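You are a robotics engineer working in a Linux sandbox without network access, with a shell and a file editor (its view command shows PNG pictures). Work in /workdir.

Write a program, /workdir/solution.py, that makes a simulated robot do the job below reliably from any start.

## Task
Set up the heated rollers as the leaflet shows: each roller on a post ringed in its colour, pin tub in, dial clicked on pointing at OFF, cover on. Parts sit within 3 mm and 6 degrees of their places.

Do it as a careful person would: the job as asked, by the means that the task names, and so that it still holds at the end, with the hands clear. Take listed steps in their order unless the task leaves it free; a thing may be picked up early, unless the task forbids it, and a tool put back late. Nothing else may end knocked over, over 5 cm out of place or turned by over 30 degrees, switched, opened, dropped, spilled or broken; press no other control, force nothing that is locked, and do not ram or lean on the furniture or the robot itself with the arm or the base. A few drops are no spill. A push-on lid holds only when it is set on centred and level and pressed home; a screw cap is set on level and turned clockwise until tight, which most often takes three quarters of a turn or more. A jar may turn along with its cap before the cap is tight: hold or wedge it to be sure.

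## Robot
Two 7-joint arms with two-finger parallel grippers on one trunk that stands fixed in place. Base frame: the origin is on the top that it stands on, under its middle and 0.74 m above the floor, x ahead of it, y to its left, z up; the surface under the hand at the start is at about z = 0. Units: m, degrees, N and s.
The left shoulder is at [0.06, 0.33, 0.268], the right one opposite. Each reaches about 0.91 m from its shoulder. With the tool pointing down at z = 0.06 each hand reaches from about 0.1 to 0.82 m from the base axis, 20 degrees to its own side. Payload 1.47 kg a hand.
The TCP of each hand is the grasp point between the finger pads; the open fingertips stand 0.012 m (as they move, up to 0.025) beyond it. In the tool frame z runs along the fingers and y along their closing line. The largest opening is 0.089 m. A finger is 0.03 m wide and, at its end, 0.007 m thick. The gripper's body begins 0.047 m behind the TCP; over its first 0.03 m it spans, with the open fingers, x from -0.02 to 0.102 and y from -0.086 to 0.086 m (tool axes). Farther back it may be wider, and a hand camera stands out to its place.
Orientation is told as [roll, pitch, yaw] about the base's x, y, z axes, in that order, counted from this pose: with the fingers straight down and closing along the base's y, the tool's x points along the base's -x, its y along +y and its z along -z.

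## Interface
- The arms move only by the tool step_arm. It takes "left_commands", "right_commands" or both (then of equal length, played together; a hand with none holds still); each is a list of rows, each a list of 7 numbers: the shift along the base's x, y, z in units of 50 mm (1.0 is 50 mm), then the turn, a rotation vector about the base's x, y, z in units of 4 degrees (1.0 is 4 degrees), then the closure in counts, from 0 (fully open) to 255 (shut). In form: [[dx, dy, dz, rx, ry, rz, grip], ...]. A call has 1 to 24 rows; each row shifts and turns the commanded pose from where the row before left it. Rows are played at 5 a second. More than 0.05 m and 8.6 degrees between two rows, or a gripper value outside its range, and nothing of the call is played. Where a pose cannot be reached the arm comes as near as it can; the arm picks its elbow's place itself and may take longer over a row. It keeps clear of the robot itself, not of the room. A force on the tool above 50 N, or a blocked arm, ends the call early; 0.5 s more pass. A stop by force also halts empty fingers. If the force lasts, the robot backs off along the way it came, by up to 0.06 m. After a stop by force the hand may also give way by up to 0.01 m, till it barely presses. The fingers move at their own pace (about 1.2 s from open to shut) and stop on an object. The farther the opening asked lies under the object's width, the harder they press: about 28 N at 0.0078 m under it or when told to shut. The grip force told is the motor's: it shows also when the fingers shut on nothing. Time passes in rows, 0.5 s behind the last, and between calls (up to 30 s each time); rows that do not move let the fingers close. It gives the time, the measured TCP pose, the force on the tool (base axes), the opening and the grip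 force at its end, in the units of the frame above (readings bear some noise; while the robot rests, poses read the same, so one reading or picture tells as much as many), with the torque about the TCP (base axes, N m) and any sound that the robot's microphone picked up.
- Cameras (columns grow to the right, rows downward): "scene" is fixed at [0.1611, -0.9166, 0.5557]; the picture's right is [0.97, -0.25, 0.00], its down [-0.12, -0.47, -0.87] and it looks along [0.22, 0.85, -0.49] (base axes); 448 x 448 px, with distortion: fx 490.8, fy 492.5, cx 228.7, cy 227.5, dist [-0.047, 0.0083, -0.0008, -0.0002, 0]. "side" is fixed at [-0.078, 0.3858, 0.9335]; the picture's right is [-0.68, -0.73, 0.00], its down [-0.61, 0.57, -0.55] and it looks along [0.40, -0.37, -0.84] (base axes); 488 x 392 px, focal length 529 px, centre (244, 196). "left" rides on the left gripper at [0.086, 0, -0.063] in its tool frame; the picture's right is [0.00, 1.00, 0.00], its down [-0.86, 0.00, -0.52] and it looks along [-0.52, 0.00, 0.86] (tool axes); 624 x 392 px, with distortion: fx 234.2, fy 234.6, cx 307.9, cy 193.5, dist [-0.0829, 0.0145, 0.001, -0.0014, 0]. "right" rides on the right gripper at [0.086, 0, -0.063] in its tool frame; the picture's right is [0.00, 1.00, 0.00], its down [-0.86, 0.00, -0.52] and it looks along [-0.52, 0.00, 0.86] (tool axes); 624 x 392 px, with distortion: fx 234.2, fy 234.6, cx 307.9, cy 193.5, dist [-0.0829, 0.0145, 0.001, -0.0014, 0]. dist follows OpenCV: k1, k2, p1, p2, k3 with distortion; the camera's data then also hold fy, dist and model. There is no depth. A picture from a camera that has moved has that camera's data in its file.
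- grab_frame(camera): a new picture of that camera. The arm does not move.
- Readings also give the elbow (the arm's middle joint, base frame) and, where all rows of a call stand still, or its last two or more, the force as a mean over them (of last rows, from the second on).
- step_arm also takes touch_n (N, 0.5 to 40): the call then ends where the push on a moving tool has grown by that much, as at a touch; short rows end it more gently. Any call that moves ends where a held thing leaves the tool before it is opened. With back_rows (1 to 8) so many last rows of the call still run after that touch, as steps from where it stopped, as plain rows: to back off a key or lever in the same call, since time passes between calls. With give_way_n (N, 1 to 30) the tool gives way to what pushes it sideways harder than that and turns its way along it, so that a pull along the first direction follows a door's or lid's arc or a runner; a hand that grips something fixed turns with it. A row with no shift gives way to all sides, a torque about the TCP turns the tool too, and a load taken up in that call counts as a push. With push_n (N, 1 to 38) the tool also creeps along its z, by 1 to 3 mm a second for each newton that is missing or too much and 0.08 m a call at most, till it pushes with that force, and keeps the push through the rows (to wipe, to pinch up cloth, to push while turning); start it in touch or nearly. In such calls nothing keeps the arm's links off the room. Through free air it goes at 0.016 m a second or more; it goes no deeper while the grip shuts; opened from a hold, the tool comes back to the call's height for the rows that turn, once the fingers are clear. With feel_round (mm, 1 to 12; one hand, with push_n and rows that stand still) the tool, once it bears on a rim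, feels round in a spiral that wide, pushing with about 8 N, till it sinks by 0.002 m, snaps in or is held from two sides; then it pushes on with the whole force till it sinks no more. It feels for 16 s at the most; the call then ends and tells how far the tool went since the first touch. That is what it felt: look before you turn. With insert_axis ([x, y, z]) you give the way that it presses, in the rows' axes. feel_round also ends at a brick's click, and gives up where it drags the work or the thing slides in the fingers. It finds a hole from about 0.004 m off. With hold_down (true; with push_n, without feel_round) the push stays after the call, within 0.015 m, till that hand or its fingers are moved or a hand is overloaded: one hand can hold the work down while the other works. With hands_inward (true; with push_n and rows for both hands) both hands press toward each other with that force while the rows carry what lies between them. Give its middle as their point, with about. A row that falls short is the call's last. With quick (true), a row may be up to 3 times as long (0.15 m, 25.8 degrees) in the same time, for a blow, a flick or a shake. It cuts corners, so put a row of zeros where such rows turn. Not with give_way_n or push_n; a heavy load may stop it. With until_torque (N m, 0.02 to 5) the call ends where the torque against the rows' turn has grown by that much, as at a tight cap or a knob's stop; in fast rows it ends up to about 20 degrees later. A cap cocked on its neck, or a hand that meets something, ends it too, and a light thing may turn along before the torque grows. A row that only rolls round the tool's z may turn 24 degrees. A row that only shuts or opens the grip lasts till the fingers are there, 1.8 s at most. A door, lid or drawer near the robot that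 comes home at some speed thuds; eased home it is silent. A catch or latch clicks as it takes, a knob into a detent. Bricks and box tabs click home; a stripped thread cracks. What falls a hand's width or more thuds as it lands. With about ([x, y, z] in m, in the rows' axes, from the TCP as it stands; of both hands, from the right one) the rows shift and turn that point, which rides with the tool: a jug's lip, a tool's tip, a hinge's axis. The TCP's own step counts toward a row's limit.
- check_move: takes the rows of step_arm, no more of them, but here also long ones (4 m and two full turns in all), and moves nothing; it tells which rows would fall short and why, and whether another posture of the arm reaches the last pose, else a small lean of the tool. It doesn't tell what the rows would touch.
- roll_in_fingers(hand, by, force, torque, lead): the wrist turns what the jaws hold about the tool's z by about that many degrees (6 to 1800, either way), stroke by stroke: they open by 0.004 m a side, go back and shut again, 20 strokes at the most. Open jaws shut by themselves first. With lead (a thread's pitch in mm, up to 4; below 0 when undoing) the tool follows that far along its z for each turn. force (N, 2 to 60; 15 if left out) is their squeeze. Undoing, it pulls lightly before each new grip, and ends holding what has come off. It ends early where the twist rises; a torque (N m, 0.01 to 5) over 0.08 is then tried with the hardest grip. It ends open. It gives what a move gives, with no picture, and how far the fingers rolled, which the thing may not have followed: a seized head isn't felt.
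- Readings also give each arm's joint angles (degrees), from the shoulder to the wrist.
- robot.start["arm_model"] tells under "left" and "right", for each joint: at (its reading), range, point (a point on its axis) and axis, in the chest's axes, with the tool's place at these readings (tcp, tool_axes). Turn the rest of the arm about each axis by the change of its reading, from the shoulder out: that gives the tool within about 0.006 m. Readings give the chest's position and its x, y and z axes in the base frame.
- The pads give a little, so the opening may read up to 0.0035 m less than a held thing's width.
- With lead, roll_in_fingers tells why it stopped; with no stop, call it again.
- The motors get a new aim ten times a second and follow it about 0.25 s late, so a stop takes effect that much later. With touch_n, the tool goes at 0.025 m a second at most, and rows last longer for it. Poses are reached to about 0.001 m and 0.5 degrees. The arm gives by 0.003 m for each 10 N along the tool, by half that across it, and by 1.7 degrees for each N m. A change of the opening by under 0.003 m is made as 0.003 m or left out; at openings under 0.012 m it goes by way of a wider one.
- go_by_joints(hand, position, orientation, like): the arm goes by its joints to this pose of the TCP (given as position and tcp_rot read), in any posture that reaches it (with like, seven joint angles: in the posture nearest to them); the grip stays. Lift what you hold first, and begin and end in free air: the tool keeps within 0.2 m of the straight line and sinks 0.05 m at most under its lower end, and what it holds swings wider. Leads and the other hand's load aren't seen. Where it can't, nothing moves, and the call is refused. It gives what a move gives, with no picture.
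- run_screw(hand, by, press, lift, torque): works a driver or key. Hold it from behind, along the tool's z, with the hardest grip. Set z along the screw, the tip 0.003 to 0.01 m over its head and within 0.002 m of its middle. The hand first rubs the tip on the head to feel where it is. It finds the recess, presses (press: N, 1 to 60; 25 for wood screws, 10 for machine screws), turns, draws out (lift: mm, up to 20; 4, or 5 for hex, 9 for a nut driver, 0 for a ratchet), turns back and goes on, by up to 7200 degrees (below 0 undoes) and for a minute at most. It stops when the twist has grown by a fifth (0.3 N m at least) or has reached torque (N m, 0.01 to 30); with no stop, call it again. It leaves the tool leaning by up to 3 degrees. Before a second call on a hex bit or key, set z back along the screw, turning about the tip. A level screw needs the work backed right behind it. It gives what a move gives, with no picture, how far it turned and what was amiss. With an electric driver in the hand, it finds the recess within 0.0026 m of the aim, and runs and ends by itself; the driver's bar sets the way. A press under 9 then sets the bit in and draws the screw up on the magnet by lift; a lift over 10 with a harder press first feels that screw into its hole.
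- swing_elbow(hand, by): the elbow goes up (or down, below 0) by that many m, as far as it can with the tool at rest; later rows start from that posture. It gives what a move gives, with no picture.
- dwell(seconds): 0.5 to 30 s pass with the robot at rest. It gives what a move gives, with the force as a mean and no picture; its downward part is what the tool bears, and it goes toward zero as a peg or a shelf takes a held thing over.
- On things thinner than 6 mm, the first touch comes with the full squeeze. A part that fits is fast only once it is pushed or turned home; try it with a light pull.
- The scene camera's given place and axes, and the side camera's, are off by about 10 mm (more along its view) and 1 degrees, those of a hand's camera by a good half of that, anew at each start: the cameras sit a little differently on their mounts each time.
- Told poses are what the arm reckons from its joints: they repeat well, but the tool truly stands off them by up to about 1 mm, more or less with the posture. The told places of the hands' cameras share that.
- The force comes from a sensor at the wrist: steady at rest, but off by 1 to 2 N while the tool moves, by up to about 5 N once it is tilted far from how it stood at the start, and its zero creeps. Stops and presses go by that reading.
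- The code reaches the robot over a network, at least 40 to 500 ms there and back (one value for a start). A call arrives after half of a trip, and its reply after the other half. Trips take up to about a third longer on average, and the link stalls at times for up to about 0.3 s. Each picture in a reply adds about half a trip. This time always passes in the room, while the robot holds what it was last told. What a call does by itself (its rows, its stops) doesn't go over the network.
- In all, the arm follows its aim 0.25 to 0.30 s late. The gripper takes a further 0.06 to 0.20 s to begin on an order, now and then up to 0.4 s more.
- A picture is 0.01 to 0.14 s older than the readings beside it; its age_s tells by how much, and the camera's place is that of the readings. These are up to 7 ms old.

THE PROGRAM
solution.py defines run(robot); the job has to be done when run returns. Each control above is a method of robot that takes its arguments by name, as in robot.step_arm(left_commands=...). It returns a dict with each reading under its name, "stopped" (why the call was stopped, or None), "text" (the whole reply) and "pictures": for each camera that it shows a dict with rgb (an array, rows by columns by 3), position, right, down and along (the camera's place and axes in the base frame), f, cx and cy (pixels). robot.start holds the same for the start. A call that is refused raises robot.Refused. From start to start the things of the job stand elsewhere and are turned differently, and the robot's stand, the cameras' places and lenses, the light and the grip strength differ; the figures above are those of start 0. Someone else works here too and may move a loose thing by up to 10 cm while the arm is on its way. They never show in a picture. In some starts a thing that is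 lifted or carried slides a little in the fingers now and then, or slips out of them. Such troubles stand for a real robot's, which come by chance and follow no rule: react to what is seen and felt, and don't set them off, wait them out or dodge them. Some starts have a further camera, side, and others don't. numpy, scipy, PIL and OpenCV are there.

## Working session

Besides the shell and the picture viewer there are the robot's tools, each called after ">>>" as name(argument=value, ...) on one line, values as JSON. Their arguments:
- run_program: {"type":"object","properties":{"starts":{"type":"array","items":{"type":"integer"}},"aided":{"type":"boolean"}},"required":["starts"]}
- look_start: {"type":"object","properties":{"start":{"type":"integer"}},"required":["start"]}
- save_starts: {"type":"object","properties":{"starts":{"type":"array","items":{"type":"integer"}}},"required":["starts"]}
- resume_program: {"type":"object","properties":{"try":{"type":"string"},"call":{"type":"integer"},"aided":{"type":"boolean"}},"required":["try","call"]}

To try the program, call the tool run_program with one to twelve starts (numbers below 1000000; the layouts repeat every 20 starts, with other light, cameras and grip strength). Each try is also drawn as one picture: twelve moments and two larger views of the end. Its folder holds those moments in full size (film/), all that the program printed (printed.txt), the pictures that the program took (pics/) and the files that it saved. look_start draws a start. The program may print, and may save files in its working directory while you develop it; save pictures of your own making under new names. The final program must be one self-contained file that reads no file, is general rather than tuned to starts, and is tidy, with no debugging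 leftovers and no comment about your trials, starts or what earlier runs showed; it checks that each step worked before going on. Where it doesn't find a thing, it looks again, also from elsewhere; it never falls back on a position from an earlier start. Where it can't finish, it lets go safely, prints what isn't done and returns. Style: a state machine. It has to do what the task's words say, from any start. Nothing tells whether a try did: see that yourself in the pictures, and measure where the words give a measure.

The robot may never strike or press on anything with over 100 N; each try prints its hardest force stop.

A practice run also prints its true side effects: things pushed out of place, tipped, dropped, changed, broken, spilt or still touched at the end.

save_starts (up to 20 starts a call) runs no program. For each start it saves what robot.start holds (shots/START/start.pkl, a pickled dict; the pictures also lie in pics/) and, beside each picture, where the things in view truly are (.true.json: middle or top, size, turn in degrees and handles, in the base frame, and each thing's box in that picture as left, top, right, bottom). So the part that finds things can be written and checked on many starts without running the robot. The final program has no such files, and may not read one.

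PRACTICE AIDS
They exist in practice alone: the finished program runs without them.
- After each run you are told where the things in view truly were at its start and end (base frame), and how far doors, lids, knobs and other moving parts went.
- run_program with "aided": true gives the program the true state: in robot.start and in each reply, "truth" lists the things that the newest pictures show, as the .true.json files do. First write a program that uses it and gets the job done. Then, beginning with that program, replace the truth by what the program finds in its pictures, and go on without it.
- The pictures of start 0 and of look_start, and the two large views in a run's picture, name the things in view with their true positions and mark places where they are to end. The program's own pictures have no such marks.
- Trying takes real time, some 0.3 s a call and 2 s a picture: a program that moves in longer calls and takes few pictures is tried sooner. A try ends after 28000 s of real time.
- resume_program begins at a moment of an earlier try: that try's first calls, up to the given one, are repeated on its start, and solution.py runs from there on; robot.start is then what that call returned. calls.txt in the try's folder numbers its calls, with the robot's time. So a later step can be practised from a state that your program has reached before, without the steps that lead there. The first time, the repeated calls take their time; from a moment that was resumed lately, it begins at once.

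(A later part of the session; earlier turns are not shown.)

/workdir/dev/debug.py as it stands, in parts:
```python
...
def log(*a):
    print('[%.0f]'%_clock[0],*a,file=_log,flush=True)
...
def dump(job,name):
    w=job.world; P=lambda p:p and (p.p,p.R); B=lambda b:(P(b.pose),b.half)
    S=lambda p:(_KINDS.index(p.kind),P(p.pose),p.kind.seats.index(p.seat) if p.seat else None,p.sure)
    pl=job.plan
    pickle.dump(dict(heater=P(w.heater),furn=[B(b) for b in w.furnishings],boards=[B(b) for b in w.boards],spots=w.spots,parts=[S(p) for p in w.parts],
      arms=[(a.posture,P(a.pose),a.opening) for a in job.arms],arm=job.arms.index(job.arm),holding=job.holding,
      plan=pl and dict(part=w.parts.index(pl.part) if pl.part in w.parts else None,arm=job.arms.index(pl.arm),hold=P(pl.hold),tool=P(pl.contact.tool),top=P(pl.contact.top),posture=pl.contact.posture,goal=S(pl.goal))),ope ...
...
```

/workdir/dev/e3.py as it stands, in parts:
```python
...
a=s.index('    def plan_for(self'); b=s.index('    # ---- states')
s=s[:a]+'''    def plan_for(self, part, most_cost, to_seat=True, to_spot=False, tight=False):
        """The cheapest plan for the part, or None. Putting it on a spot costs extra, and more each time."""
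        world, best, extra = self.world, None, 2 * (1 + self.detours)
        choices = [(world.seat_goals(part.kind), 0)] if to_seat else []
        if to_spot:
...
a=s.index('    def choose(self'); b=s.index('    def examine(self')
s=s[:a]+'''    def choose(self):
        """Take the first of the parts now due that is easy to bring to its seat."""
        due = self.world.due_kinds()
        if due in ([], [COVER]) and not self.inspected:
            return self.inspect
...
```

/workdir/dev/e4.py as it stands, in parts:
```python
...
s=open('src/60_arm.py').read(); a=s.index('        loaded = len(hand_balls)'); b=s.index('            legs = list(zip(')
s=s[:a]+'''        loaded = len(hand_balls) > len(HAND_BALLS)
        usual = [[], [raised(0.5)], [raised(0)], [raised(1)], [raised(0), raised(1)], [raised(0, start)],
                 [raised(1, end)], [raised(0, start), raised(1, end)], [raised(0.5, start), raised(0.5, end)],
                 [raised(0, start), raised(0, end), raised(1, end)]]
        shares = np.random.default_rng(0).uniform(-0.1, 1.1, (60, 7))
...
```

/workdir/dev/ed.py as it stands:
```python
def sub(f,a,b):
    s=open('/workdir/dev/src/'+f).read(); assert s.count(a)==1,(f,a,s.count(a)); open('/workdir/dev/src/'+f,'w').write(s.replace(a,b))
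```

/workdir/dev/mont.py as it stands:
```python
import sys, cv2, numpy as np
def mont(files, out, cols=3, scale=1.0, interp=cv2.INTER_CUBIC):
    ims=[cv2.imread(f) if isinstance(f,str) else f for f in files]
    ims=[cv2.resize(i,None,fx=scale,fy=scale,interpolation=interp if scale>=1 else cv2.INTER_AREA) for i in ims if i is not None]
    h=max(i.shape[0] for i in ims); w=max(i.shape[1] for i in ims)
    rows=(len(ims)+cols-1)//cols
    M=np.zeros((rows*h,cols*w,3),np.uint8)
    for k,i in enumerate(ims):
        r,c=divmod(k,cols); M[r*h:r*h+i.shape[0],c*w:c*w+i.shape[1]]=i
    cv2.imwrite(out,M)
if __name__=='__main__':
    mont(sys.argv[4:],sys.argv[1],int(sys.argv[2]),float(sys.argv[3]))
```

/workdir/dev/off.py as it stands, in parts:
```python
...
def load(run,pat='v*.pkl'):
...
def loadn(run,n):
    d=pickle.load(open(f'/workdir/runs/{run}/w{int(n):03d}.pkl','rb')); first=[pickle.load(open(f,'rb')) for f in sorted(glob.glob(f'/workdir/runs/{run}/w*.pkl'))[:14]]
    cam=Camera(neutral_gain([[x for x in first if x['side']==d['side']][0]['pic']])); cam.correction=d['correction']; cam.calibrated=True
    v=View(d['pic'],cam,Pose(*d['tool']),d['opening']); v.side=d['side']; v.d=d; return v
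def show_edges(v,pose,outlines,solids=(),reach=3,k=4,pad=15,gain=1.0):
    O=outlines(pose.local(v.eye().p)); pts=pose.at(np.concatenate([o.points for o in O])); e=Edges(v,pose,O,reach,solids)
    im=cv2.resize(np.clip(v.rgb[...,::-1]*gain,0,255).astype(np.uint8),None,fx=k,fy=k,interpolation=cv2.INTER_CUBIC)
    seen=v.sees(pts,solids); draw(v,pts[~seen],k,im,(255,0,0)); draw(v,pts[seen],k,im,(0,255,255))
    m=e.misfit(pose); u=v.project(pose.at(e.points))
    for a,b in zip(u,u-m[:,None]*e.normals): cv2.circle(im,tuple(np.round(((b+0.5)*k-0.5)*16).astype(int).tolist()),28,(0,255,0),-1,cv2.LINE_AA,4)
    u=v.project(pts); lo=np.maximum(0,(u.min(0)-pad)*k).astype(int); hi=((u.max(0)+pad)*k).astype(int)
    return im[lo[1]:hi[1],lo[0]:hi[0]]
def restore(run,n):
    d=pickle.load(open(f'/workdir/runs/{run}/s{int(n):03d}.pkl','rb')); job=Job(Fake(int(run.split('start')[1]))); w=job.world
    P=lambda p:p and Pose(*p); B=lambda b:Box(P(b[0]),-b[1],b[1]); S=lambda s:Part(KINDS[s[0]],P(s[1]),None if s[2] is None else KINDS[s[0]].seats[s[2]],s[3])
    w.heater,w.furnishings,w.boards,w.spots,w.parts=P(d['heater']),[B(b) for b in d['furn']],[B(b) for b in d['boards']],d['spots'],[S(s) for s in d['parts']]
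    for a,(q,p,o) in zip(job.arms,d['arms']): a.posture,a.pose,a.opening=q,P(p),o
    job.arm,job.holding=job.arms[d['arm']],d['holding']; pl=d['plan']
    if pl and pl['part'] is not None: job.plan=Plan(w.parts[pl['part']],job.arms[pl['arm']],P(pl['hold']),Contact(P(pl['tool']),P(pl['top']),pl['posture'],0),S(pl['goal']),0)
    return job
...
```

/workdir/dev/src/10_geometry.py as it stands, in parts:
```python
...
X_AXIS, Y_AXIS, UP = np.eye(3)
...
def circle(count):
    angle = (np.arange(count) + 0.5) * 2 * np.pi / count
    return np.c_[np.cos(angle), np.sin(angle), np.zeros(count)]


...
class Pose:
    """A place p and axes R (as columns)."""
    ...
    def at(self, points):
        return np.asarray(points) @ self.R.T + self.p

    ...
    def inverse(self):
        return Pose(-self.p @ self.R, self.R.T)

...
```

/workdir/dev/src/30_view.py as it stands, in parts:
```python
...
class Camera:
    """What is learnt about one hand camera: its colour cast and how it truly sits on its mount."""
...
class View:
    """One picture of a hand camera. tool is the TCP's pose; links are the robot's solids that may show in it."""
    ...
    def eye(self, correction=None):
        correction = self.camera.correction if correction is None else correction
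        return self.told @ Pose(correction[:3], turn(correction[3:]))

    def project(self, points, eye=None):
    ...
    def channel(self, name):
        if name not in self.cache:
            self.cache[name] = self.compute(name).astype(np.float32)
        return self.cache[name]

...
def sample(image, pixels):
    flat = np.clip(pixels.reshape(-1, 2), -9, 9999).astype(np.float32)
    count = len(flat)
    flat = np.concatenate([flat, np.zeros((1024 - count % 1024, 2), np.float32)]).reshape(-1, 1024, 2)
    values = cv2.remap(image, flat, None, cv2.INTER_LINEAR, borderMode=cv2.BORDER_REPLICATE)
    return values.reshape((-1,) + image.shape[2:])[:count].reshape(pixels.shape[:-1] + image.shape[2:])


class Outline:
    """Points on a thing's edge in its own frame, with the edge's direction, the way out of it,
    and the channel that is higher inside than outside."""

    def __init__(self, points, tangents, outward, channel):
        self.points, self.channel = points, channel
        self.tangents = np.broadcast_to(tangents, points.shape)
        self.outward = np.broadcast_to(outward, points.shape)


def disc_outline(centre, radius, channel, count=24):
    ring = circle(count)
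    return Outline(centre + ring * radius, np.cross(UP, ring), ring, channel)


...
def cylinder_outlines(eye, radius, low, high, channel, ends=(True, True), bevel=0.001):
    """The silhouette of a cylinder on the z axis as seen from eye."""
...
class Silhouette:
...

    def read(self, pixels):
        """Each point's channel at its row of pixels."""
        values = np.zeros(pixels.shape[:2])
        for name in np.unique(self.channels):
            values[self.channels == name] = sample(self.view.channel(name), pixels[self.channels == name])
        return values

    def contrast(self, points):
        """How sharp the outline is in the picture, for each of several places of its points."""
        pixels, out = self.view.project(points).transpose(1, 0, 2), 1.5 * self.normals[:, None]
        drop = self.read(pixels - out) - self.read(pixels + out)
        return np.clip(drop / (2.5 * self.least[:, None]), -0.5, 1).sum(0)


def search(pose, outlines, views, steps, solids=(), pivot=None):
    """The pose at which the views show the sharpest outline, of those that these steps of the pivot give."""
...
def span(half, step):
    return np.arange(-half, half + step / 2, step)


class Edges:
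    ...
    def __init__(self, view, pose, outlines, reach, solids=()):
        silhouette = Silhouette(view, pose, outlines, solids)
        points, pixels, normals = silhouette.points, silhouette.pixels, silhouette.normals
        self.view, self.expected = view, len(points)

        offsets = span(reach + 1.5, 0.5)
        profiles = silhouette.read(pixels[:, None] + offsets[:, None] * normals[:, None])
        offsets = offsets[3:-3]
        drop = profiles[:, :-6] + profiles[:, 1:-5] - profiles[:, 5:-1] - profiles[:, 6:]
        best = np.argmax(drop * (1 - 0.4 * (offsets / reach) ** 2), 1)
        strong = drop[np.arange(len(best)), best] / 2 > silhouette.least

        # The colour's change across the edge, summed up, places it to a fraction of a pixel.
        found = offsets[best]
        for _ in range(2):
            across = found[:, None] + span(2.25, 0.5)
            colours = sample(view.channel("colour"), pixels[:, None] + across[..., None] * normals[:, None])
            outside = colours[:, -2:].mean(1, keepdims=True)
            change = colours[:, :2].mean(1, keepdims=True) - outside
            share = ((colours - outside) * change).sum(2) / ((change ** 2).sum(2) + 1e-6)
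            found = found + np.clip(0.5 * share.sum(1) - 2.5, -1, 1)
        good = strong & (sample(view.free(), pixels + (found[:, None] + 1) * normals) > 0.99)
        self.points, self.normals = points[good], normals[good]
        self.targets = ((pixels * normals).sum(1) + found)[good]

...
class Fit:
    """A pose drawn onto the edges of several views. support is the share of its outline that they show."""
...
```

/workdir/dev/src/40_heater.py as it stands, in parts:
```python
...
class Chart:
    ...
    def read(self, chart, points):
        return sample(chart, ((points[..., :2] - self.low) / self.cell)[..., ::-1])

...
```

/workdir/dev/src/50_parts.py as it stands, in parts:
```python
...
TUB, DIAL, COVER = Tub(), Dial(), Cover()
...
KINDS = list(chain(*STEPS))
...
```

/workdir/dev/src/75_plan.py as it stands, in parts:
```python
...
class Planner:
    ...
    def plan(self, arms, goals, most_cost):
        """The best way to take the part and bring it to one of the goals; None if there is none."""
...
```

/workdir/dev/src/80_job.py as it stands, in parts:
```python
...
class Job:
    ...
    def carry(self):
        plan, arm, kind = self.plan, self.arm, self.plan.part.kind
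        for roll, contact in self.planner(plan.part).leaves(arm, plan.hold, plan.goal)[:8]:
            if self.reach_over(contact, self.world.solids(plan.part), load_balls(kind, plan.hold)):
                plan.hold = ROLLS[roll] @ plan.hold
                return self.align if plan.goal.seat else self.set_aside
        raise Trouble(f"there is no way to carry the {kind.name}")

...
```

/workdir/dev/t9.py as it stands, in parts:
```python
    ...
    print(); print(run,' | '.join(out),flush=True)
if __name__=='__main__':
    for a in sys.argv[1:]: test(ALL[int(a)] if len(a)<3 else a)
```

View /workdir/view/a.png

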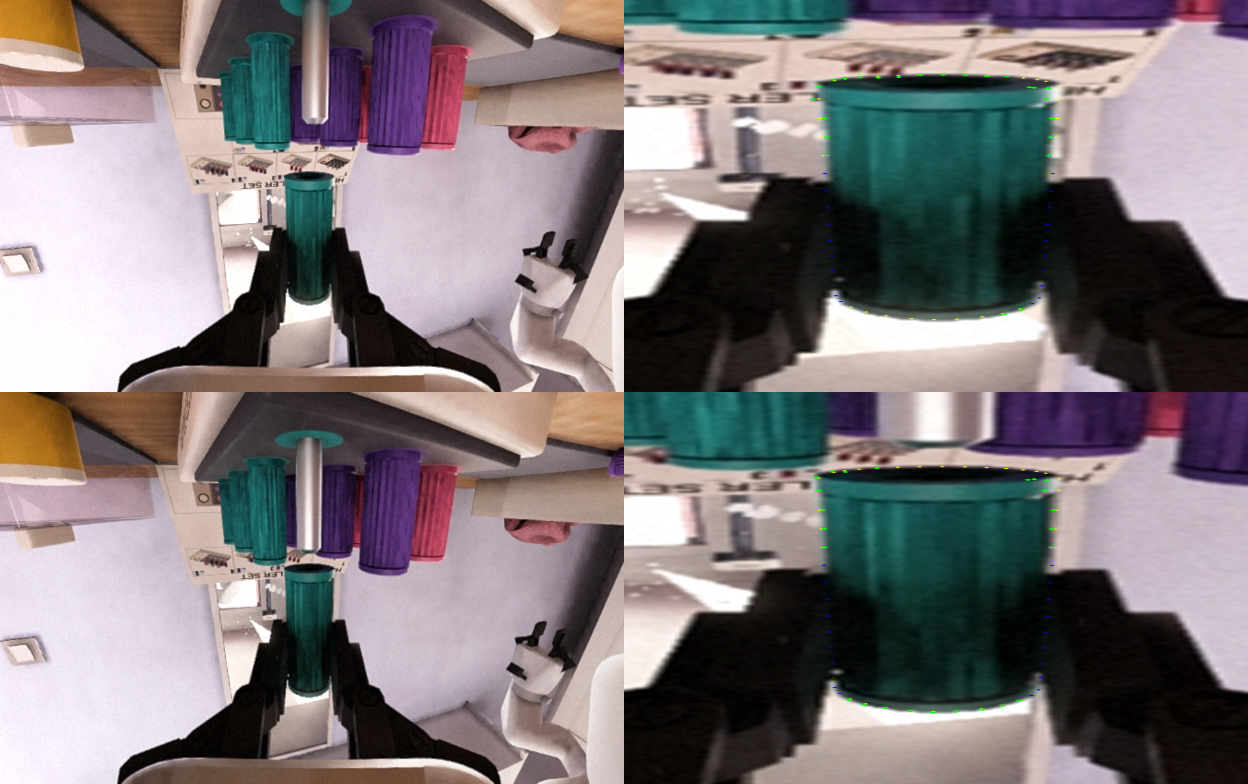

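```bash
cd /workdir/dev; cat > holdstat.py <<'E'
import re,sys,glob
for d in sys.argv[1:]:
  for f in sorted(glob.glob(f'/workdir/runs/{d}*/log.txt')):
    L=open(f).read().split('\n'); n=0; phi=None
    for i,l in enumerate(L):
        if 'PLAN' in l: phi=re.search(r'phi (\S+)',l)[1]
        if 'LOOK' in l: look=l.split()[2]
        m=re.search(r'hold (firm|slid) (\*?) ?\[(\d+)\] \[(\d+)\] (.*)',l)
        if m:
            if m[1]=='firm': firm=m
            else: slid=m
        if 'TRUEHOLD' in l:
            n+=1; sup=int(firm[3])/max(1,int(firm[4]))
            if slid[2] or 'SLIDE' in l or sup<0.7:
                print(f.split('/')[3][4:].replace('start',''),f.split('/')[3][:3],'w'+look,'phi',phi,'F %s/%s'%(firm[3],firm[4]),'S%s %s/%s'%(slid[2],slid[3],slid[4]),re.sub(' +',' ',l.split('TRUEHOLD')[1]))
E
python holdstat.py 012 015 016 017 018 020; W=230 ./lg 020_start111 585 638 'seated?' | tail -12
```

```text
1 015 w29 phi 0 F 28/43 S 28/44  pink before [-0.4 1. 1. ] after [-0.4 1. 0.8] tilt true 0 before 0 after 0 
1 015 w60 phi -30 F 24/38 S 24/39  teal before [0. 0.2 0.3] after [ 0.5 -0.3 0.2] tilt true 1 before 0 after 0 
1 015 w61 phi -30 F 25/39 S* 33/40  teal before [0.2 0.1 0.3] after [ 3.7 -0. -4.8] tilt true 1 before 0 after 9 
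1 015 w62 phi -30 F 26/41 S* 34/37  teal before [ 6.2 -0.8 -6.3] after [ 3.2 -0.5 -3.3] tilt true 4 before 0 after 3 SLIDE
1 015 w65 phi 15 F 14/40 S 15/42  pin before [-0.5 -0.4 0.7] after [-0.8 -1. 0.4] tilt true 0 before 0 after 0 
1 015 w66 phi 15 F 21/40 S 20/40  pin before [-0.7 -0.8 0.7] after [-0.9 -1.1 0.6] tilt true 0 before 0 after 0 
1 015 w100 phi 0 F 18/21 S 18/21  dial before [1.7 0. 0.1] after [ 0.8 0.7 -0. ] tilt true 4 before 0 after 0 SLIDE
1 015 w101 phi 0 F 19/21 S 19/21  dial before [ 1.2 0.3 -0.2] after [ 1.1 0.6 -0.1] tilt true 3 before 0 after 0 SLIDE
1 015 w125 phi 0 F 16/26 S 17/26  cove before [ 1. -0.4 0.3] after [ 1.3 -1.2 0.3] tilt true 0 before 0 after 0 
1 015 w126 phi 0 F 16/29 S 16/28  cove before [ 1.1 -0.8 0.2] after [ 0.8 -1.1 0.2] tilt true 0 before 0 after 0 
2 015 w25 phi 0 F 29/44 S 28/44  pink before [-0.2 0.6 0.9] after [-0. 0.5 0.8] tilt true 1 before 0 after 0 
3 015 w20 phi 0 F 27/42 S 28/43  pink before [ 0.6 -0.3 0.1] after [ 0.6 -0.2 0.2] tilt true 0 before 0 after 0 
3 015 w21 phi 0 F 22/42 S 22/43  pink before [0.6 0.1 0.5] after [ 0.6 -0.1 0.4] tilt true 0 before 0 after 0 
3 015 w25 phi 0 F 26/41 S 26/42  pink before [ 0.7 -0.6 0.6] after [ 0.9 -0. 0.5] tilt true 0 before 0 after 0 
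3 015 w34 phi 90 F 31/45 S 30/43  pink before [ 0.8 -1.7 -0.4] after [ 1. -1.4 -0.3] tilt true 1 before 0 after 0 
3 015 w38 phi 15 F 27/40 S 28/39  purp before [ 0.9 -0.7 1.5] after [ 0.7 -0.7 1.5] tilt true 0 before 0 after 0 
3 015 w46 phi 0 F 29/42 S 30/42  purp before [ 1.2 -0.6 -0.3] after [ 1.3 -0.4 -0.1] tilt true 1 before 0 after 0 
3 015 w61 phi 30 F 26/39 S 19/43  teal before [-0.6 0.2 0.8] after [-0.4 -0.4 0.9] tilt true 1 before 0 after 0 
3 015 w62 phi 30 F 24/39 S 26/40  teal before [ 0.3 -0.9 1. ] after [ 0.5 -0.7 1.1] tilt true 1 before 0 after 0 
3 015 w65 phi 30 F 26/42 S 18/44  teal before [ 0.5 0.2 -0.8] after [ 0.6 -0.7 -0.7] tilt true 0 before 0 after 0 
3 015 w66 phi 30 F 25/40 S 22/42  teal before [ 0.9 -0.7 -0.9] after [ 1.3 -1. -0.6] tilt true 1 before 0 after 0 
3 015 w69 phi 15 F 20/39 S 20/40  pin before [-0.4 -0.1 0.6] after [ 1. -0.8 0.8] tilt true 0 before 0 after 0 
3 015 w70 phi 15 F 16/39 S 17/39  pin before [ 0.4 -0.9 0.7] after [ 0.8 -1.2 0.8] tilt true 1 before 0 after 0 
3 015 w82 phi 0 F 16/27 S 19/27  cove before [ 2.5 -0.3 -1.1] after [ 2.4 0.6 -1.3] tilt true 1 before 0 after 0 SLIDE
4 015 w21 phi 0 F 25/42 S 25/42  pink before [ 0.6 -0.8 0.4] after [ 0.4 -1. 0.4] tilt true 0 before 0 after 0 
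4 015 w26 phi 75 F 29/44 S 30/44  pink before [ 0.6 0.2 -0.4] after [ 0.9 -1. -0.2] tilt true 1 before 0 after 0 
4 015 w27 phi 75 F 29/43 S 29/43  pink before [ 0.6 -0.7 -0.2] after [ 0.4 -0.9 -0.3] tilt true 1 before 0 after 0 
4 015 w32 phi 60 F 34/50 S 25/48  pink before [-1.2 0.6 0.1] after [-0.8 1.3 -0. ] tilt true 1 before 0 after 0 
4 015 w33 phi 60 F 32/48 S 25/47  pink before [-0.5 1.5 0.1] after [-0.7 1.3 -0.1] tilt true 1 before 0 after 0 
4 015 w65 phi 15 F 25/38 S 25/38  teal before [-1.3 0. 0.6] after [-1.5 -0.3 0.4] tilt true 0 before 0 after 0 
4 015 w68 phi 15 F 18/39 S 18/39  pin before [ 0.4 -0.1 -0.5] after [-0.3 -0.2 -0.7] tilt true 0 before 0 after 0 
4 015 w69 phi 15 F 27/39 S 26/39  pin before [-1. 0.5 -0.2] after [-1. -0.1 -0.1] tilt true 0 before 0 after 0 
4 015 w70 phi 15 F 15/37 S* 26/42  pin before [-2.9 -0.2 5.5] after [-1. -0.2 -1. ] tilt true 1 before 0 after 1 SLIDE
4 015 w89 phi 0 F 11/19 S* 15/20  dial before [ 2.4 -0.6 -2.2] after [ 3.1 -1.2 -3. ] tilt true 0 before 0 after 17 SLIDE
4 015 w90 phi 0 F 15/20 S 16/19  dial before [ 3.2 -1.2 -2.7] after [ 3.1 -0.7 -2.7] tilt true 18 before 0 after 0 SLIDE
4 015 w111 phi 15 F 19/20 S 19/20  dial before [ 2.8 -0.4 -0.2] after [ 1.6 -0.9 -0.4] tilt true 1 before 0 after 0 SLIDE
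4 015 w120 phi 0 F 11/25 S 14/25  cove before [ 1.6 -0.2 -0.1] after [ 2.7 -0.4 -0. ] tilt true 0 before 0 after 0 
4 015 w121 phi 0 F 14/25 S 14/25  cove before [ 2.7 -0.2 0.9] after [ 2.7 -0.1 0.7] tilt true 0 before 0 after 0 SLIDE
5 015 w24 phi 0 F 16/26 S* 21/29  pink before [0.7 0.7 1.3] after [ 3.1 -0.3 -2.5] tilt true 0 before 0 after 5 
5 015 w25 phi 0 F 19/28 S 18/27  pink before [ 3.3 -1. -2.8] after [ 3.4 -1.1 -2.8] tilt true 5 before 1 after 0 SLIDE
5 015 w62 phi 0 F 30/43 S 34/44  purp before [ 1.4 0.4 -0.1] after [ 1.2 -0.2 -0.2] tilt true 0 before 0 after 0 
5 015 w82 phi 0 F 30/43 S* 36/44  purp before [0.7 0.1 1.1] after [ 1.9 -0.2 -0.9] tilt true 1 before 0 after 1 
5 015 w104 phi 0 F 30/42 S* 36/44  purp before [0.9 0.8 0.7] after [ 2.8 -0.1 -1.8] tilt true 0 before 0 after 3 
5 015 w110 phi 0 F 29/42 S* 36/43  purp before [1.8 1. 0.4] after [ 3.2 0.2 -2.2] tilt true 0 before 0 after 3 
5 015 w116 phi 0 F 35/42 S 34/42  purp before [ 2.1 1. -1.5] after [ 2.2 0.1 -1. ] tilt true 1 before 0 after 1 SLIDE
5 015 w132 phi 0 F 30/42 S* 36/44  purp before [1.8 0.1 0.5] after [ 3.5 -0.3 -2.3] tilt true 0 before 0 after 3 
7 015 w25 phi 0 F 29/43 S 29/43  pink before [ 1.8 -0.2 0. ] after [ 1.5 -0.3 -0.1] tilt true 1 before 0 after 0 
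7 015 w29 phi 0 F 31/45 S 31/45  pink before [ 1.2 -0. 0.4] after [1.2 0.3 0.4] tilt true 0 before 0 after 0 
7 015 w36 phi 0 F 24/42 S 27/42  purp before [ 1.2 0.5 -1.5] after [ 1.5 0.4 -0.7] tilt true 0 before 0 after 1 
7 015 w37 phi 0 F 24/42 S 23/42  purp before [ 1.3 -0.4 -1. ] after [ 1.3 -0.4 -0.7] tilt true 1 before 0 after 0 
7 015 w49 phi 0 F 29/42 S 33/43  teal before [ 2.5 -0.6 -0.6] after [ 2.6 -0.9 -0.4] tilt true 1 before 0 after 1 
7 015 w53 phi 0 F 29/43 S 31/44  teal before [ 0.6 -0.8 1. ] after [ 0.4 -1.1 0.8] tilt true 0 before 0 after 0 
7 015 w83 phi 0 F 30/43 S 32/44  teal before [ 1.4 -0.7 1. ] after [ 1.1 -1. 0.8] tilt true 0 before 0 after 0 
7 015 w87 phi 0 F 26/43 S 30/44  teal before [ 1.2 -1.2 0.5] after [ 0.6 -1.4 0.2] tilt true 0 before 0 after 0 
7 015 w95 phi 0 F 28/42 S 32/45  teal before [ 0. -0.7 0.3] after [ 0.3 -0.8 0.3] tilt true 1 before 0 after 1 
7 015 w99 phi 0 F 28/42 S 31/43  teal before [ 0.7 -0.5 0. ] after [ 0.4 -0.9 0. ] tilt true 1 before 0 after 0 
7 015 w107 phi 0 F 29/43 S 33/43  teal before [ 0. -0.7 0.4] after [ 0.4 -1. 0.5] tilt true 0 before 0 after 0 
7 015 w111 phi 0 F 29/43 S 32/44  teal before [ 1.6 -1.2 0.3] after [ 0.8 -1.5 0.2] tilt true 1 before 0 after 1 
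7 015 w123 phi 0 F 30/43 S 31/44  teal before [ 1.5 -0.7 1. ] after [ 0.9 -1.2 0.7] tilt true 1 before 0 after 0 
7 015 w179 phi 0 F 26/42 S* 32/44  teal before [ 0.1 -1.1 -0.1] after [ 5. -0.8 -4.4] tilt true 1 before 0 after 4 
7 015 w183 phi 0 F 30/43 S 33/44  teal before [ 0.5 -1.5 0.2] after [ 1.1 -1.5 0.4] tilt true 1 before 0 after 0 
7 015 w185 phi 0 F 27/43 S 31/45  teal before [ 1.5 -0.7 0.1] after [ 0.5 -0.9 -0.1] tilt true 1 before 0 after 0 
7 015 w193 phi 0 F 26/42 S 31/44  teal before [ 0.9 -0.3 0.4] after [ 1.2 -0.5 0.4] tilt true 1 before 0 after 0 
10 018 w20 phi 30 F 15/44 S 16/45  pin before [ 0.4 -0.1 -0.6] after [ 1.5 0.5 -0.2] tilt true 1 before 0 after 0 
10 018 w21 phi 30 F 17/44 S 13/17  pin before [ 2. -0.5 -0.4] after [ 2.1 0.1 -0.2] tilt true 1 before 0 after 0 
14 018 w20 phi 30 F 17/46 S 21/44  pin before [ 1.2 -0.2 0.4] after [1.7 0. 0.3] tilt true 0 before 0 after 0 
14 018 w21 phi 30 F 21/46 S 19/44  pin before [ 1.7 0.7 -0. ] after [ 1.8 0.4 -0.2] tilt true 1 before 0 after 0 
15 018 w20 phi 30 F 14/47 S 9/37  pin before [1.9 0.5 0.1] after [ 0.9 1.3 -0.3] tilt true 0 before 0 after 0 
15 018 w21 phi 30 F 21/47 S 15/18  pin before [ 0.6 0.3 -0.7] after [ 0.5 0.3 -0.7] tilt true 0 before 0 after 0 
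15 018 w25 phi 0 F 13/19 S 9/19  dial before [-0.2 0.8 -1.1] after [-0.5 0.6 -1.1] tilt true 0 before 0 after 0 
102 020 w34 phi 15 F 28/42 S 28/42  purp before [0.6 0.7 0.4] after [0.8 0.6 0.4] tilt true 0 before 0 after 0 
105 020 w25 phi 0 F 30/43 S 30/44  pink before [-1. -1. 0.6] after [-1.2 -1.3 0.7] tilt true 1 before 0 after 0 
105 020 w29 phi 15 F 30/44 S 30/45  purp before [0.1 0.3 0.4] after [ 0.4 -0.8 0.4] tilt true 0 before 0 after 0 
105 020 w30 phi 15 F 28/43 S 28/43  purp before [ 1. -1.4 0.1] after [ 1.2 -1.4 0.3] tilt true 0 before 0 after 0 
105 020 w33 phi 15 F 25/42 S 20/40  purp before [ 0.9 -0.4 -0.3] after [ 0.1 -1.3 -0.3] tilt true 0 before 0 after 0 
105 020 w34 phi 15 F 27/42 S 17/40  purp before [ 0.1 -1.2 -0.7] after [-0.2 -1.2 -0.6] tilt true 1 before 0 after 1 
105 020 w39 phi 75 F 28/44 S 26/40  purp before [0.9 0. 0.2] after [ 1.4 -1.3 0.8] tilt true 0 before 0 after 1 
105 020 w40 phi 75 F 27/44 S 25/43  purp before [ 1.4 -1.6 0.6] after [ 0.8 -1.6 0.7] tilt true 1 before 0 after 0 
105 020 w45 phi 15 F 28/42 S 24/39  teal before [-0.3 -1.5 0.3] after [-0.7 -1.5 0.3] tilt true 1 before 0 after 0 
105 020 w56 phi 15 F 24/33 S* 30/33  teal before [-0.6 0.5 0.9] after [-0.7 -0.6 -0.5] tilt true 0 before 0 after 0 
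105 020 w62 phi 60 F 29/43 S 13/42  pink before [-0.6 0.3 0.7] after [-1. 0.3 0.2] tilt true 1 before 0 after 0 
105 020 w63 phi 60 F 28/43 S 16/41  pink before [-0.5 -0. 0. ] after [-0.4 0.2 -0.3] tilt true 0 before 0 after 0 
105 020 w68 phi 60 F 25/43 S 23/41  purp before [0.8 0.1 1.8] after [ 0.1 -0.9 1.6] tilt true 1 before 0 after 0 
105 020 w69 phi 60 F 24/44 S 23/41  purp before [-0.1 -1. 1.4] after [ 0.1 -1.2 1.4] tilt true 1 before 0 after 0 
105 020 w77 phi 15 F 8/39 S* 15/44  pin before [-0.1 -0.3 0.8] after [-0.4 -0.1 11. ] tilt true 0 before 0 after 16 
105 020 w78 phi 15 F 14/44 S* 20/42  pin before [-0.4 -0.1 11.7] after [-0.7 -0.4 0.4] tilt true 15 before 0 after 15 SLIDE
105 020 w82 phi 15 F 21/22 S 21/21  dial before [-1. -0.5 -1. ] after [ 0.2 -0.4 -0.6] tilt true 6 before 0 after 0 SLIDE
105 020 w83 phi 15 F 22/23 S 22/23  dial before [-0.2 0.3 -0.6] after [ 0. -0.1 -0.4] tilt true 6 before 0 after 0 SLIDE
105 020 w84 phi 15 F 14/21 S 14/21  dial before [ 0.3 -0.6 -1.9] after [ 0.1 -0.2 -1.6] tilt true 2 before 0 after 0 
105 020 w92 phi 0 F 15/24 S 15/25  cove before [ 0. -0.4 0.2] after [ 1. -0.5 0.2] tilt true 0 before 0 after 0 
105 020 w93 phi 0 F 15/26 S 15/26  cove before [1.3 0.3 0.2] after [1.5 0.3 0.1] tilt true 0 before 0 after 0 
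107 020 w20 phi 15 F 24/43 S* 36/45  pink before [-1.4 0.4 3.1] after [-0.1 0.6 -0.6] tilt true 1 before 0 after 0 SLIDE
107 020 w33 phi -30 F 20/34 S* 30/37  purp before [-1.7 -0.4 0.8] after [ 0. -1.2 -1.9] tilt true 0 before 0 after 2 
107 020 w34 phi -30 F 32/36 S 34/36  purp before [ 0.3 -1.9 -2.1] after [ 0.4 -1.6 -2.2] tilt true 2 before 0 after 0 SLIDE
107 020 w45 phi 15 F 28/43 S 30/44  purp before [-0.7 0.8 1. ] after [-1.1 0.9 0.5] tilt true 1 before 0 after 0 
107 020 w46 phi 15 F 29/43 S 29/43  purp before [-1.4 0.7 -0.4] after [-1.1 0.6 -0.5] tilt true 0 before 0 after 0 
107 020 w65 phi 30 F 18/44 S 19/45  pin before [1.6 0.3 0.1] after [ 0.8 -0.1 -0.3] tilt true 1 before 0 after 0 
107 020 w66 phi 30 F 19/44 S 19/44  pin before [ 1.1 0. -0.3] after [ 0.9 0.3 -0.4] tilt true 1 before 0 after 0 
107 020 w84 phi 0 F 15/27 S 15/27  cove before [ 0.8 -0.7 -0.2] after [ 1. 0. -0.3] tilt true 0 before 0 after 0 
107 020 w85 phi 0 F 15/28 S 15/28  cove before [1.7 0.2 0.3] after [2. 0.2 0.3] tilt true 0 before 0 after 0 
111 020 w41 phi 0 F 25/43 S 28/44  purp before [-0.3 1. 0. ] after [-0.3 1.6 0. ] tilt true 0 before 0 after 0 
111 020 w58 phi -75 F 17/33 S* 21/33  teal before [ 0.6 -1.5 -1.1] after [ 3.5 -1.3 -6.7] tilt true 0 before 0 after 2 
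111 020 w59 phi -75 F 10/33 S* 22/33  teal before [ 4. -1. -7.1] after [ 8. -0.9 -7.5] tilt true 3 before 0 after 9 SLIDE
111 020 w60 phi -75 F 18/33 S 17/33  teal before [ 7.3 -0.5 -6.6] after [ 7.7 -0.3 -6.4] tilt true 7 before 0 after 0 SLIDE
111 020 w61 phi -75 F 19/34 S 21/34  teal before [ 7.8 -0. -7.4] after [ 7.5 -0.1 -7.3] tilt true 7 before 0 after 0 SLIDE
111 020 w62 phi -75 F 14/33 S* 34/34  teal before [ 7.3 0.5 -6.5] after [-2.2 -0.1 -0.6] tilt true 96 before 90 after 95 SLIDE
116 020 w44 phi 0 F 24/36 S 24/36  teal before [0.5 0.3 0.1] after [-0.6 0.1 0.2] tilt true 1 before 0 after 0 
116 020 w45 phi 0 F 23/35 S 23/36  teal before [-0.7 0.2 0.7] after [-1.1 0.1 0.4] tilt true 1 before 0 after 0 
116 020 w60 phi -45 F 24/35 S 25/38  purp before [-0.6 0.6 2.6] after [-1.6 -0.1 2. ] tilt true 1 before 0 after 0 SLIDE
116 020 w64 phi 30 F 15/46 S 14/45  pin before [1.8 0.3 1.6] after [1.9 0. 1.3] tilt true 0 before 0 after 0 
116 020 w65 phi 30 F 18/45 S 21/45  pin before [ 1. -0.3 0.7] after [ 1.1 -0. 0.7] tilt true 0 before 0 after 0 
116 020 w78 phi 0 F 17/27 S 17/27  cove before [0.7 0.4 0.5] after [0.2 1.1 0.4] tilt true 0 before 0 after 0 
116 020 w79 phi 0 F 17/27 S 17/27  cove before [-0.1 0.9 0.2] after [-0.1 0.7 0.1] tilt true 0 before 0 after 0 
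118 020 w41 phi 0 F 29/42 S 29/42  purp before [-1.3 -1.4 -0.9] after [-1.2 -0.9 -0.6] tilt true 1 before 0 after 0 
118 020 w50 phi 0 F 31/42 S 31/42  teal before [ 1.8 -2.4 -0.6] after [ 1.6 -2.2 -0.6] tilt true 1 before 0 after 0 SLIDE
118 020 w53 phi 0 F 20/35 S 24/34  teal before [ 1.6 -0.4 -1.4] after [ 1.2 -1.9 -1.4] tilt true 0 before 0 after 0 
118 020 w58 phi -90 F 17/22 S* 20/22  teal before [ 0.1 0.3 -0.3] after [ 0.1 0.1 -2.7] tilt true 0 before 0 after 4 
118 020 w59 phi -90 F 21/22 S 21/22  teal before [ 0.2 -0.3 -1.9] after [ 0.4 -0.1 -1.9] tilt true 3 before 0 after 0 SLIDE
118 020 w69 phi 75 F 21/41 S* 38/42  purp before [-1.1 0.2 -3.1] after [ 3.5 -0.4 -2.1] tilt true 6 before 0 after 8 SLIDE
118 020 w88 phi 15 F 22/41 S 23/41  pin before [ 0.4 -0.2 1.2] after [-0.7 0.6 0.8] tilt true 0 before 0 after 0 
118 020 w89 phi 15 F 17/41 S 17/41  pin before [-1.1 0.8 0.4] after [-1.4 0.8 0.3] tilt true 1 before 0 after 1 
118 020 w102 phi 0 F 17/28 S 16/27  cove before [-0.3 -0.3 -0.5] after [-0.4 -1.2 -0.7] tilt true 0 before 0 after 0 
118 020 w103 phi 0 F 15/28 S 13/26  cove before [ 0.2 -0.6 -0.5] after [ 1.3 -0.5 -0.3] tilt true 0 before 0 after 0 
[631] STATE recover s088
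[632]   step l 3  [-0.127, 0.2736, 0.1574] [80.7, 7.4, 26.9] F [0.6, -0.4, -0.4] w 0.0343   {'the left wrist leant on something, up to 5 N': ''}
[633]   step l 1  [-0.127, 0.2736, 0.1574] [80.7, 7.4, 26.9] F [0.6, -0.5, -0.3] w 0.0343   {'the left wrist leant on something, up to 5 N': ''}
[634]   step l 5  [-0.127, 0.2736, 0.1574] [80.7, 7.4, 26.9] F [0.5, -0.5, -0.4] w 0.0343   {'left hand out of reach, approached as far as the arm can': "row 1 (row 1: the arm would meet the robot's body; short by 0.01 m and 0.0 d
[634] TROUBLE the left hand did not arrive (None)
[634] STATE recover s089
[635]   step l 3  [-0.127, 0.2736, 0.1574] [80.7, 7.4, 26.9] F [0.5, -0.5, -0.3] w 0.0343   {'the left wrist leant on something, up to 5 N': ''}
[636]   step l 1  [-0.127, 0.2736, 0.1574] [80.7, 7.4, 26.9] F [0.6, -0.6, -0.3] w 0.0343   {'the left wrist leant on something, up to 5 N': ''}
[637]   step l 5  [-0.127, 0.2736, 0.1574] [80.7, 7.4, 26.9] F [0.6, -0.5, -0.3] w 0.0343   {'left hand out of reach, approached as far as the arm can': "row 1 (row 1: the arm would meet the robot's body; short by 0.01 m and 0.0 d
[637] TROUBLE the left hand did not arrive (None)
[637] STATE recover s090
[638]   step l 3  [-0.127, 0.2736, 0.1574] [80.7, 7.4, 26.9] F [0.6, -0.4, -0.3] w 0.0343   {'the left wrist leant on something, up to 5 N': ''}
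```

```bash
cd /workdir/dev; export OMP_NUM_THREADS=1; cat > holdset.py <<'E'
from off import *
import re
def collect(pats):
    out=[]
    for d in pats:
      for f in sorted(glob.glob(f'/workdir/runs/{d}*/log.txt')):
        run=f.split('/')[3]; L=open(f).read().split('\n'); first=False; state=None
        for i,l in enumerate(L):
            m=re.search(r'STATE (\w+) s(\d+)',l)
            if m:
                if m[1] in('align','set_aside') and prev=='carry' and prev2=='grasp': state=int(m[2]); good=True; cnt=0
                elif m[1] not in ('align',): state=None
                else: state=None
                prev2,prev=(prev if 'prev' in dir() else None),m[1]
            if 'LOOK' in l: look=int(l.split()[2])
            if 'TRUEHOLD' in l and state:
                e=np.array(re.search(r'before \[(.*?)\]',l)[1].split(),float); t=re.search(r'tilt true (\d+) before (\d+)',l)
                if cnt==0: good=np.linalg.norm(e)<2.6 and abs(int(t[1])-int(t[2]))<=1
                cnt+=1
                out.append((run,state,look,cnt,good))
    return out
if __name__=='__main__':
    D=[]
    for run,state,look,cnt,good in collect(sys.argv[1:]):
        job=restore(run,state); v=loadn(run,look); k=job.plan.part.kind
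        T=pickle.load(open(f'/workdir/runs/{run}/t{look:03d}.pkl','rb'))
        pose=v.tool@job.plan.hold.inverse(); c=pose.at(UP*k.height/2); t=min(T,key=lambda t:np.linalg.norm(c-t['centre']))
        D.append(dict(run=run,state=state,look=look,cnt=cnt,good=good,kind=KINDS.index(k),hold=(job.plan.hold.p,job.plan.hold.R),centre=t['centre'],tilt=t['tilt'],d=v.d,gain=v.camera.gain))
    pickle.dump(D,open('holdset.pkl','wb')); print(len(D),sum(d['good'] for d in D))
E
python holdset.py 015 018 020
cat > t33.py <<'E'
from off import *
def getv(d):
    cam=Camera(d['gain']); cam.correction=d['d']['correction']; cam.calibrated=True
    v=View(d['d']['pic'],cam,Pose(*d['d']['tool']),d['d']['opening']); return v,KINDS[d['kind']],Pose(*d['hold'])
D=pickle.load(open('/workdir/dev/holdset.pkl','rb'))
if __name__=='__main__':
    ims=[]
    for r,n in [('015_start1',61),('015_start5',82),('015_start7',179),('020_start105',33),('020_start105',68),('020_start105',77),('020_start116',64),('020_start107',84),('020_start118',58),('020_start105',84-2),('015_start3',21),('020_start118',89)]:
        d=[d for d in D if d['run']==r and d['look']==n]
        if not d: continue
        v,k,h=getv(d[0]); im=show_edges(v,v.tool@h.inverse(),k.outlines,pad=14,reach=2); s=min(400/im.shape[1],400/im.shape[0]); im=cv2.resize(im,None,fx=s,fy=s,interpolation=cv2.INTER_AREA)
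        o=np.zeros((400,400,3),np.uint8); o[:im.shape[0],:im.shape[1]]=im[:400,:400]; ims.append(o)
    while len(ims)%4: ims.append(ims[0]*0)
    cv2.imwrite('/workdir/view/a.png',np.vstack([np.hstack(ims[i:i+4]) for i in range(0,len(ims),4)]))
E
python t33.py
```

```text
437 417
```

View /workdir/view/a.png

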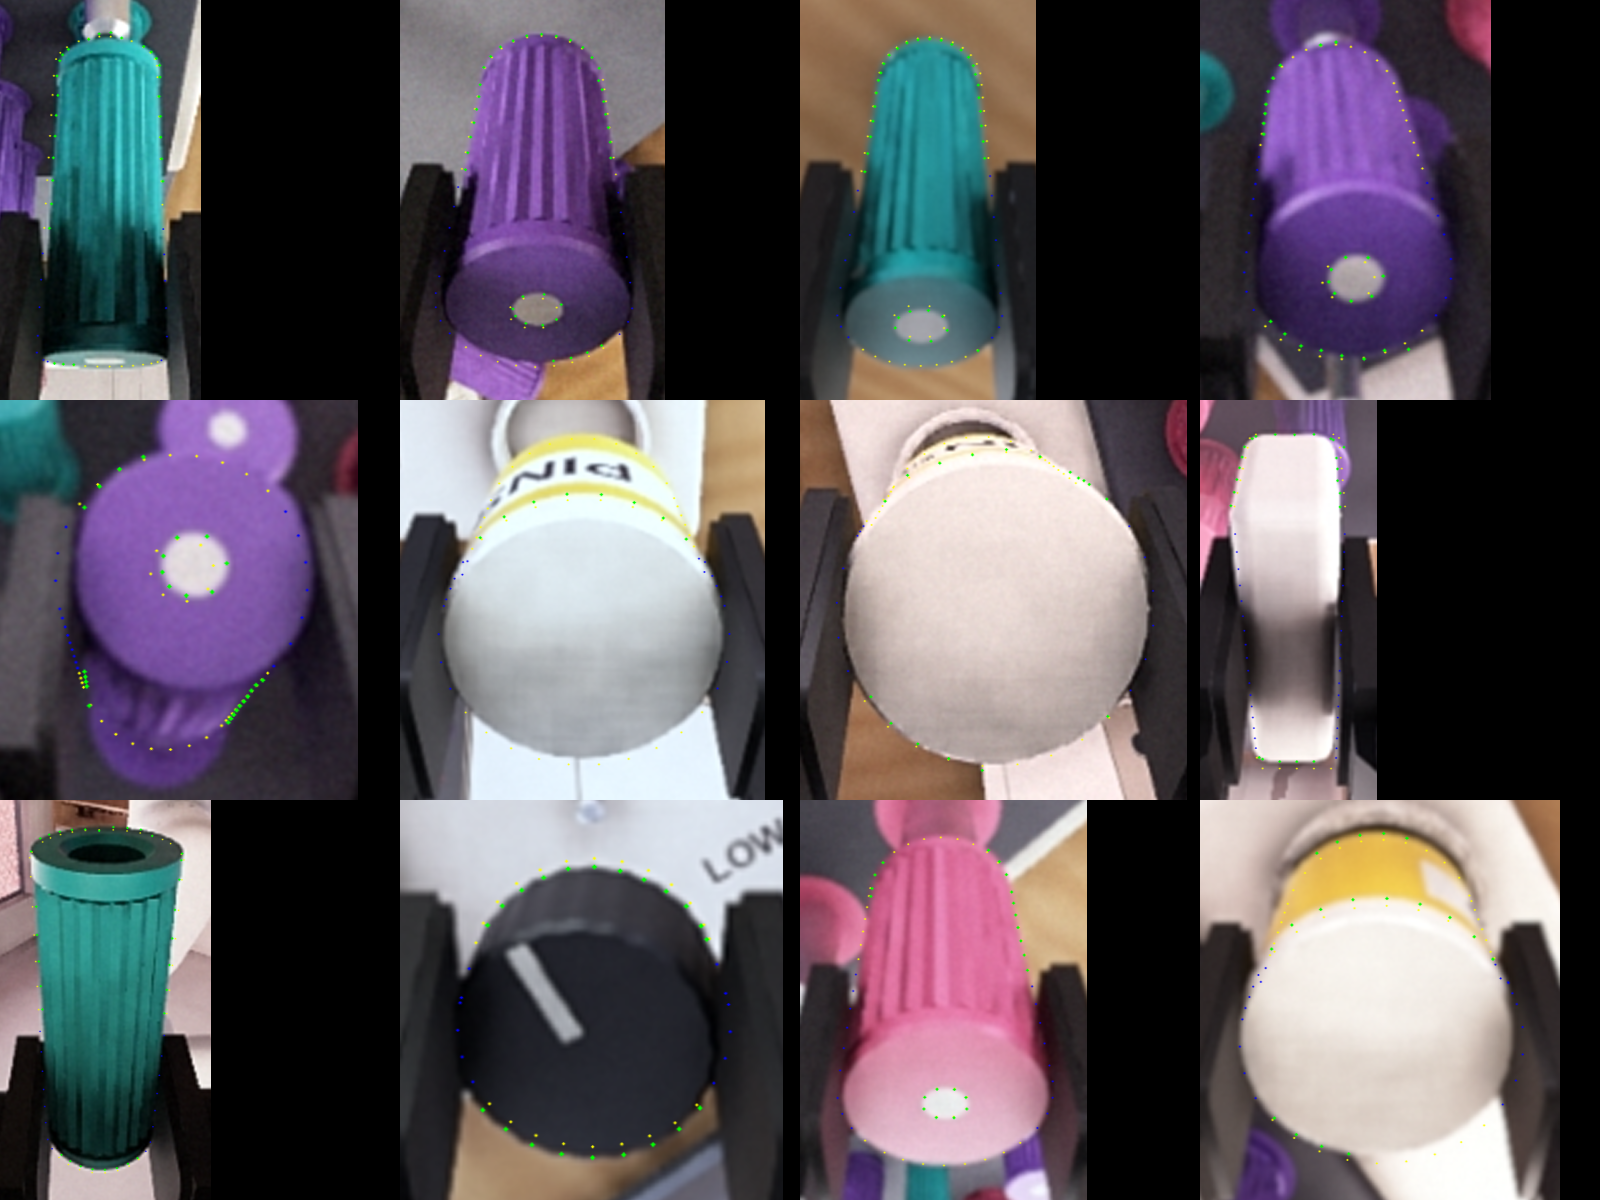

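```bash
cd /workdir/dev; export OMP_NUM_THREADS=1; python - <<'E'
from ed import sub
sub('30_view.py','''    and the channel that is higher inside than outside."""
''','''    and the channel that is higher inside than outside; with "colour", any change across the edge counts."""
''')
sub('30_view.py','''    def read(self, pixels):
        """Each point's channel at its row of pixels."""
        values = np.zeros(pixels.shape[:2])
        for name in np.unique(self.channels):
            values[self.channels == name] = sample(self.view.channel(name), pixels[self.channels == name])
        return values

    def contrast(self, points):
        """How sharp the outline is in the picture, for each of several places of its points."""
        pixels, out = self.view.project(points).transpose(1, 0, 2), 1.5 * self.normals[:, None]
        drop = self.read(pixels - out) - self.read(pixels + out)
        return np.clip(drop / (2.5 * self.least[:, None]), -0.5, 1).sum(0)
''','''    def drop(self, pixels, gap):
        """How much each point's channel falls across its row of pixels, from gap inside to gap outside."""
        drop, out = np.zeros(pixels.shape[:2]), gap * self.normals[:, None]
        for name in np.unique(self.channels):
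            own = self.channels == name
            inside, outside = sample(self.view.channel(name), np.array([pixels[own] - out[own], pixels[own] + out[own]]))
            if name == "colour":
                drop[own] = np.linalg.norm(inside - outside, axis=2) / np.sqrt((inside + outside).sum(2) + 0.5)
            else:
                drop[own] = inside - outside
        return drop

    def contrast(self, points):
        """How sharp the outline is in the picture, for each of several places of its points."""
        drop = self.drop(self.view.project(points).transpose(1, 0, 2), 1.5)
        return np.clip(drop / (2.5 * self.least[:, None]), -0.5, 1).sum(0)
''')
sub('30_view.py','''        offsets = span(reach + 1.5, 0.5)
        profiles = silhouette.read(pixels[:, None] + offsets[:, None] * normals[:, None])
        offsets = offsets[3:-3]
        drop = profiles[:, :-6] + profiles[:, 1:-5] - profiles[:, 5:-1] - profiles[:, 6:]
''','''        offsets = span(reach, 0.5)
        drop = sum(silhouette.drop(pixels[:, None] + offsets[:, None] * normals[:, None], gap) for gap in (1, 1.5))
''')
E
cat > t34.py <<'E'
from t33 import *
import off
def held_outlines(k):
    def rim(eye,r,z,sign,n=28):
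        ring=circle(n); whole=sign*(eye[2]-z)>0
        ring=ring[whole|(ring@eye>r)]
        return [Outline(ring*r+UP*z,np.cross(UP,ring),ring+sign*UP*0.01,'colour')] if len(ring) else []
    def roller(eye):
        o=cylinder_outlines(eye,k.radius-0.0003,0.004,k.height-0.004,k.channel,(False,False))+rim(eye,k.radius-0.0002,k.height-0.0002,1)+rim(eye,k.radius-0.0002,0.0002,-1)
        if eye[2]>k.height+0.02: o.append(disc_outline(UP*k.height,0.004,'colour',12))
        return o
    def tub(eye):
        return cylinder_outlines(eye,0.023,0,0.042,'colour',(False,False))+rim(eye,0.0238,0.05,1)+rim(eye,0.024,0.042,-1)+rim(eye,0.023,0.0005,-1)
    if isinstance(k,Roller): return roller
    if k is TUB: return tub
    return k.outlines
if __name__=='__main__':
    ims=[]
    for r,n in [('015_start1',61),('015_start5',82),('015_start7',179),('020_start105',33),('020_start105',68),('020_start105',77),('020_start116',64),('020_start111',58),('020_start118',58),('020_start107',33),('015_start3',21),('020_start118',89)]:
        d=[d for d in D if d['run']==r and d['look']==n]
        if not d: continue
        v,k,h=getv(d[0]); O=held_outlines(k); f=Fit(v.tool@h.inverse(),O,[v],[8e-4, 0.001, 4e-4, 0.003, 0.008, 0.003],pivot=h@Pose(UP*0.012)); print(f.hits,f.expected)
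        im=show_edges(v,f.pose,O,pad=14,reach=2); s=min(400/im.shape[1],400/im.shape[0]); im=cv2.resize(im,None,fx=s,fy=s,interpolation=cv2.INTER_AREA)
        o=np.zeros((400,400,3),np.uint8); o[:im.shape[0],:im.shape[1]]=im[:400,:400]; ims.append(o)
    while len(ims)%4: ims.append(ims[0]*0)
    cv2.imwrite('/workdir/view/a.png',np.vstack([np.hstack(ims[i:i+4]) for i in range(0,len(ims),4)]))
E
python t34.py
```

```text
[42] [47]
[38] [55]
[44] [54]
[28] [54]
[35] [59]
[23] [47]
[31] [47]
[46] [46]
[48] [48]
[39] [46]
[39] [54]
[25] [48]
```

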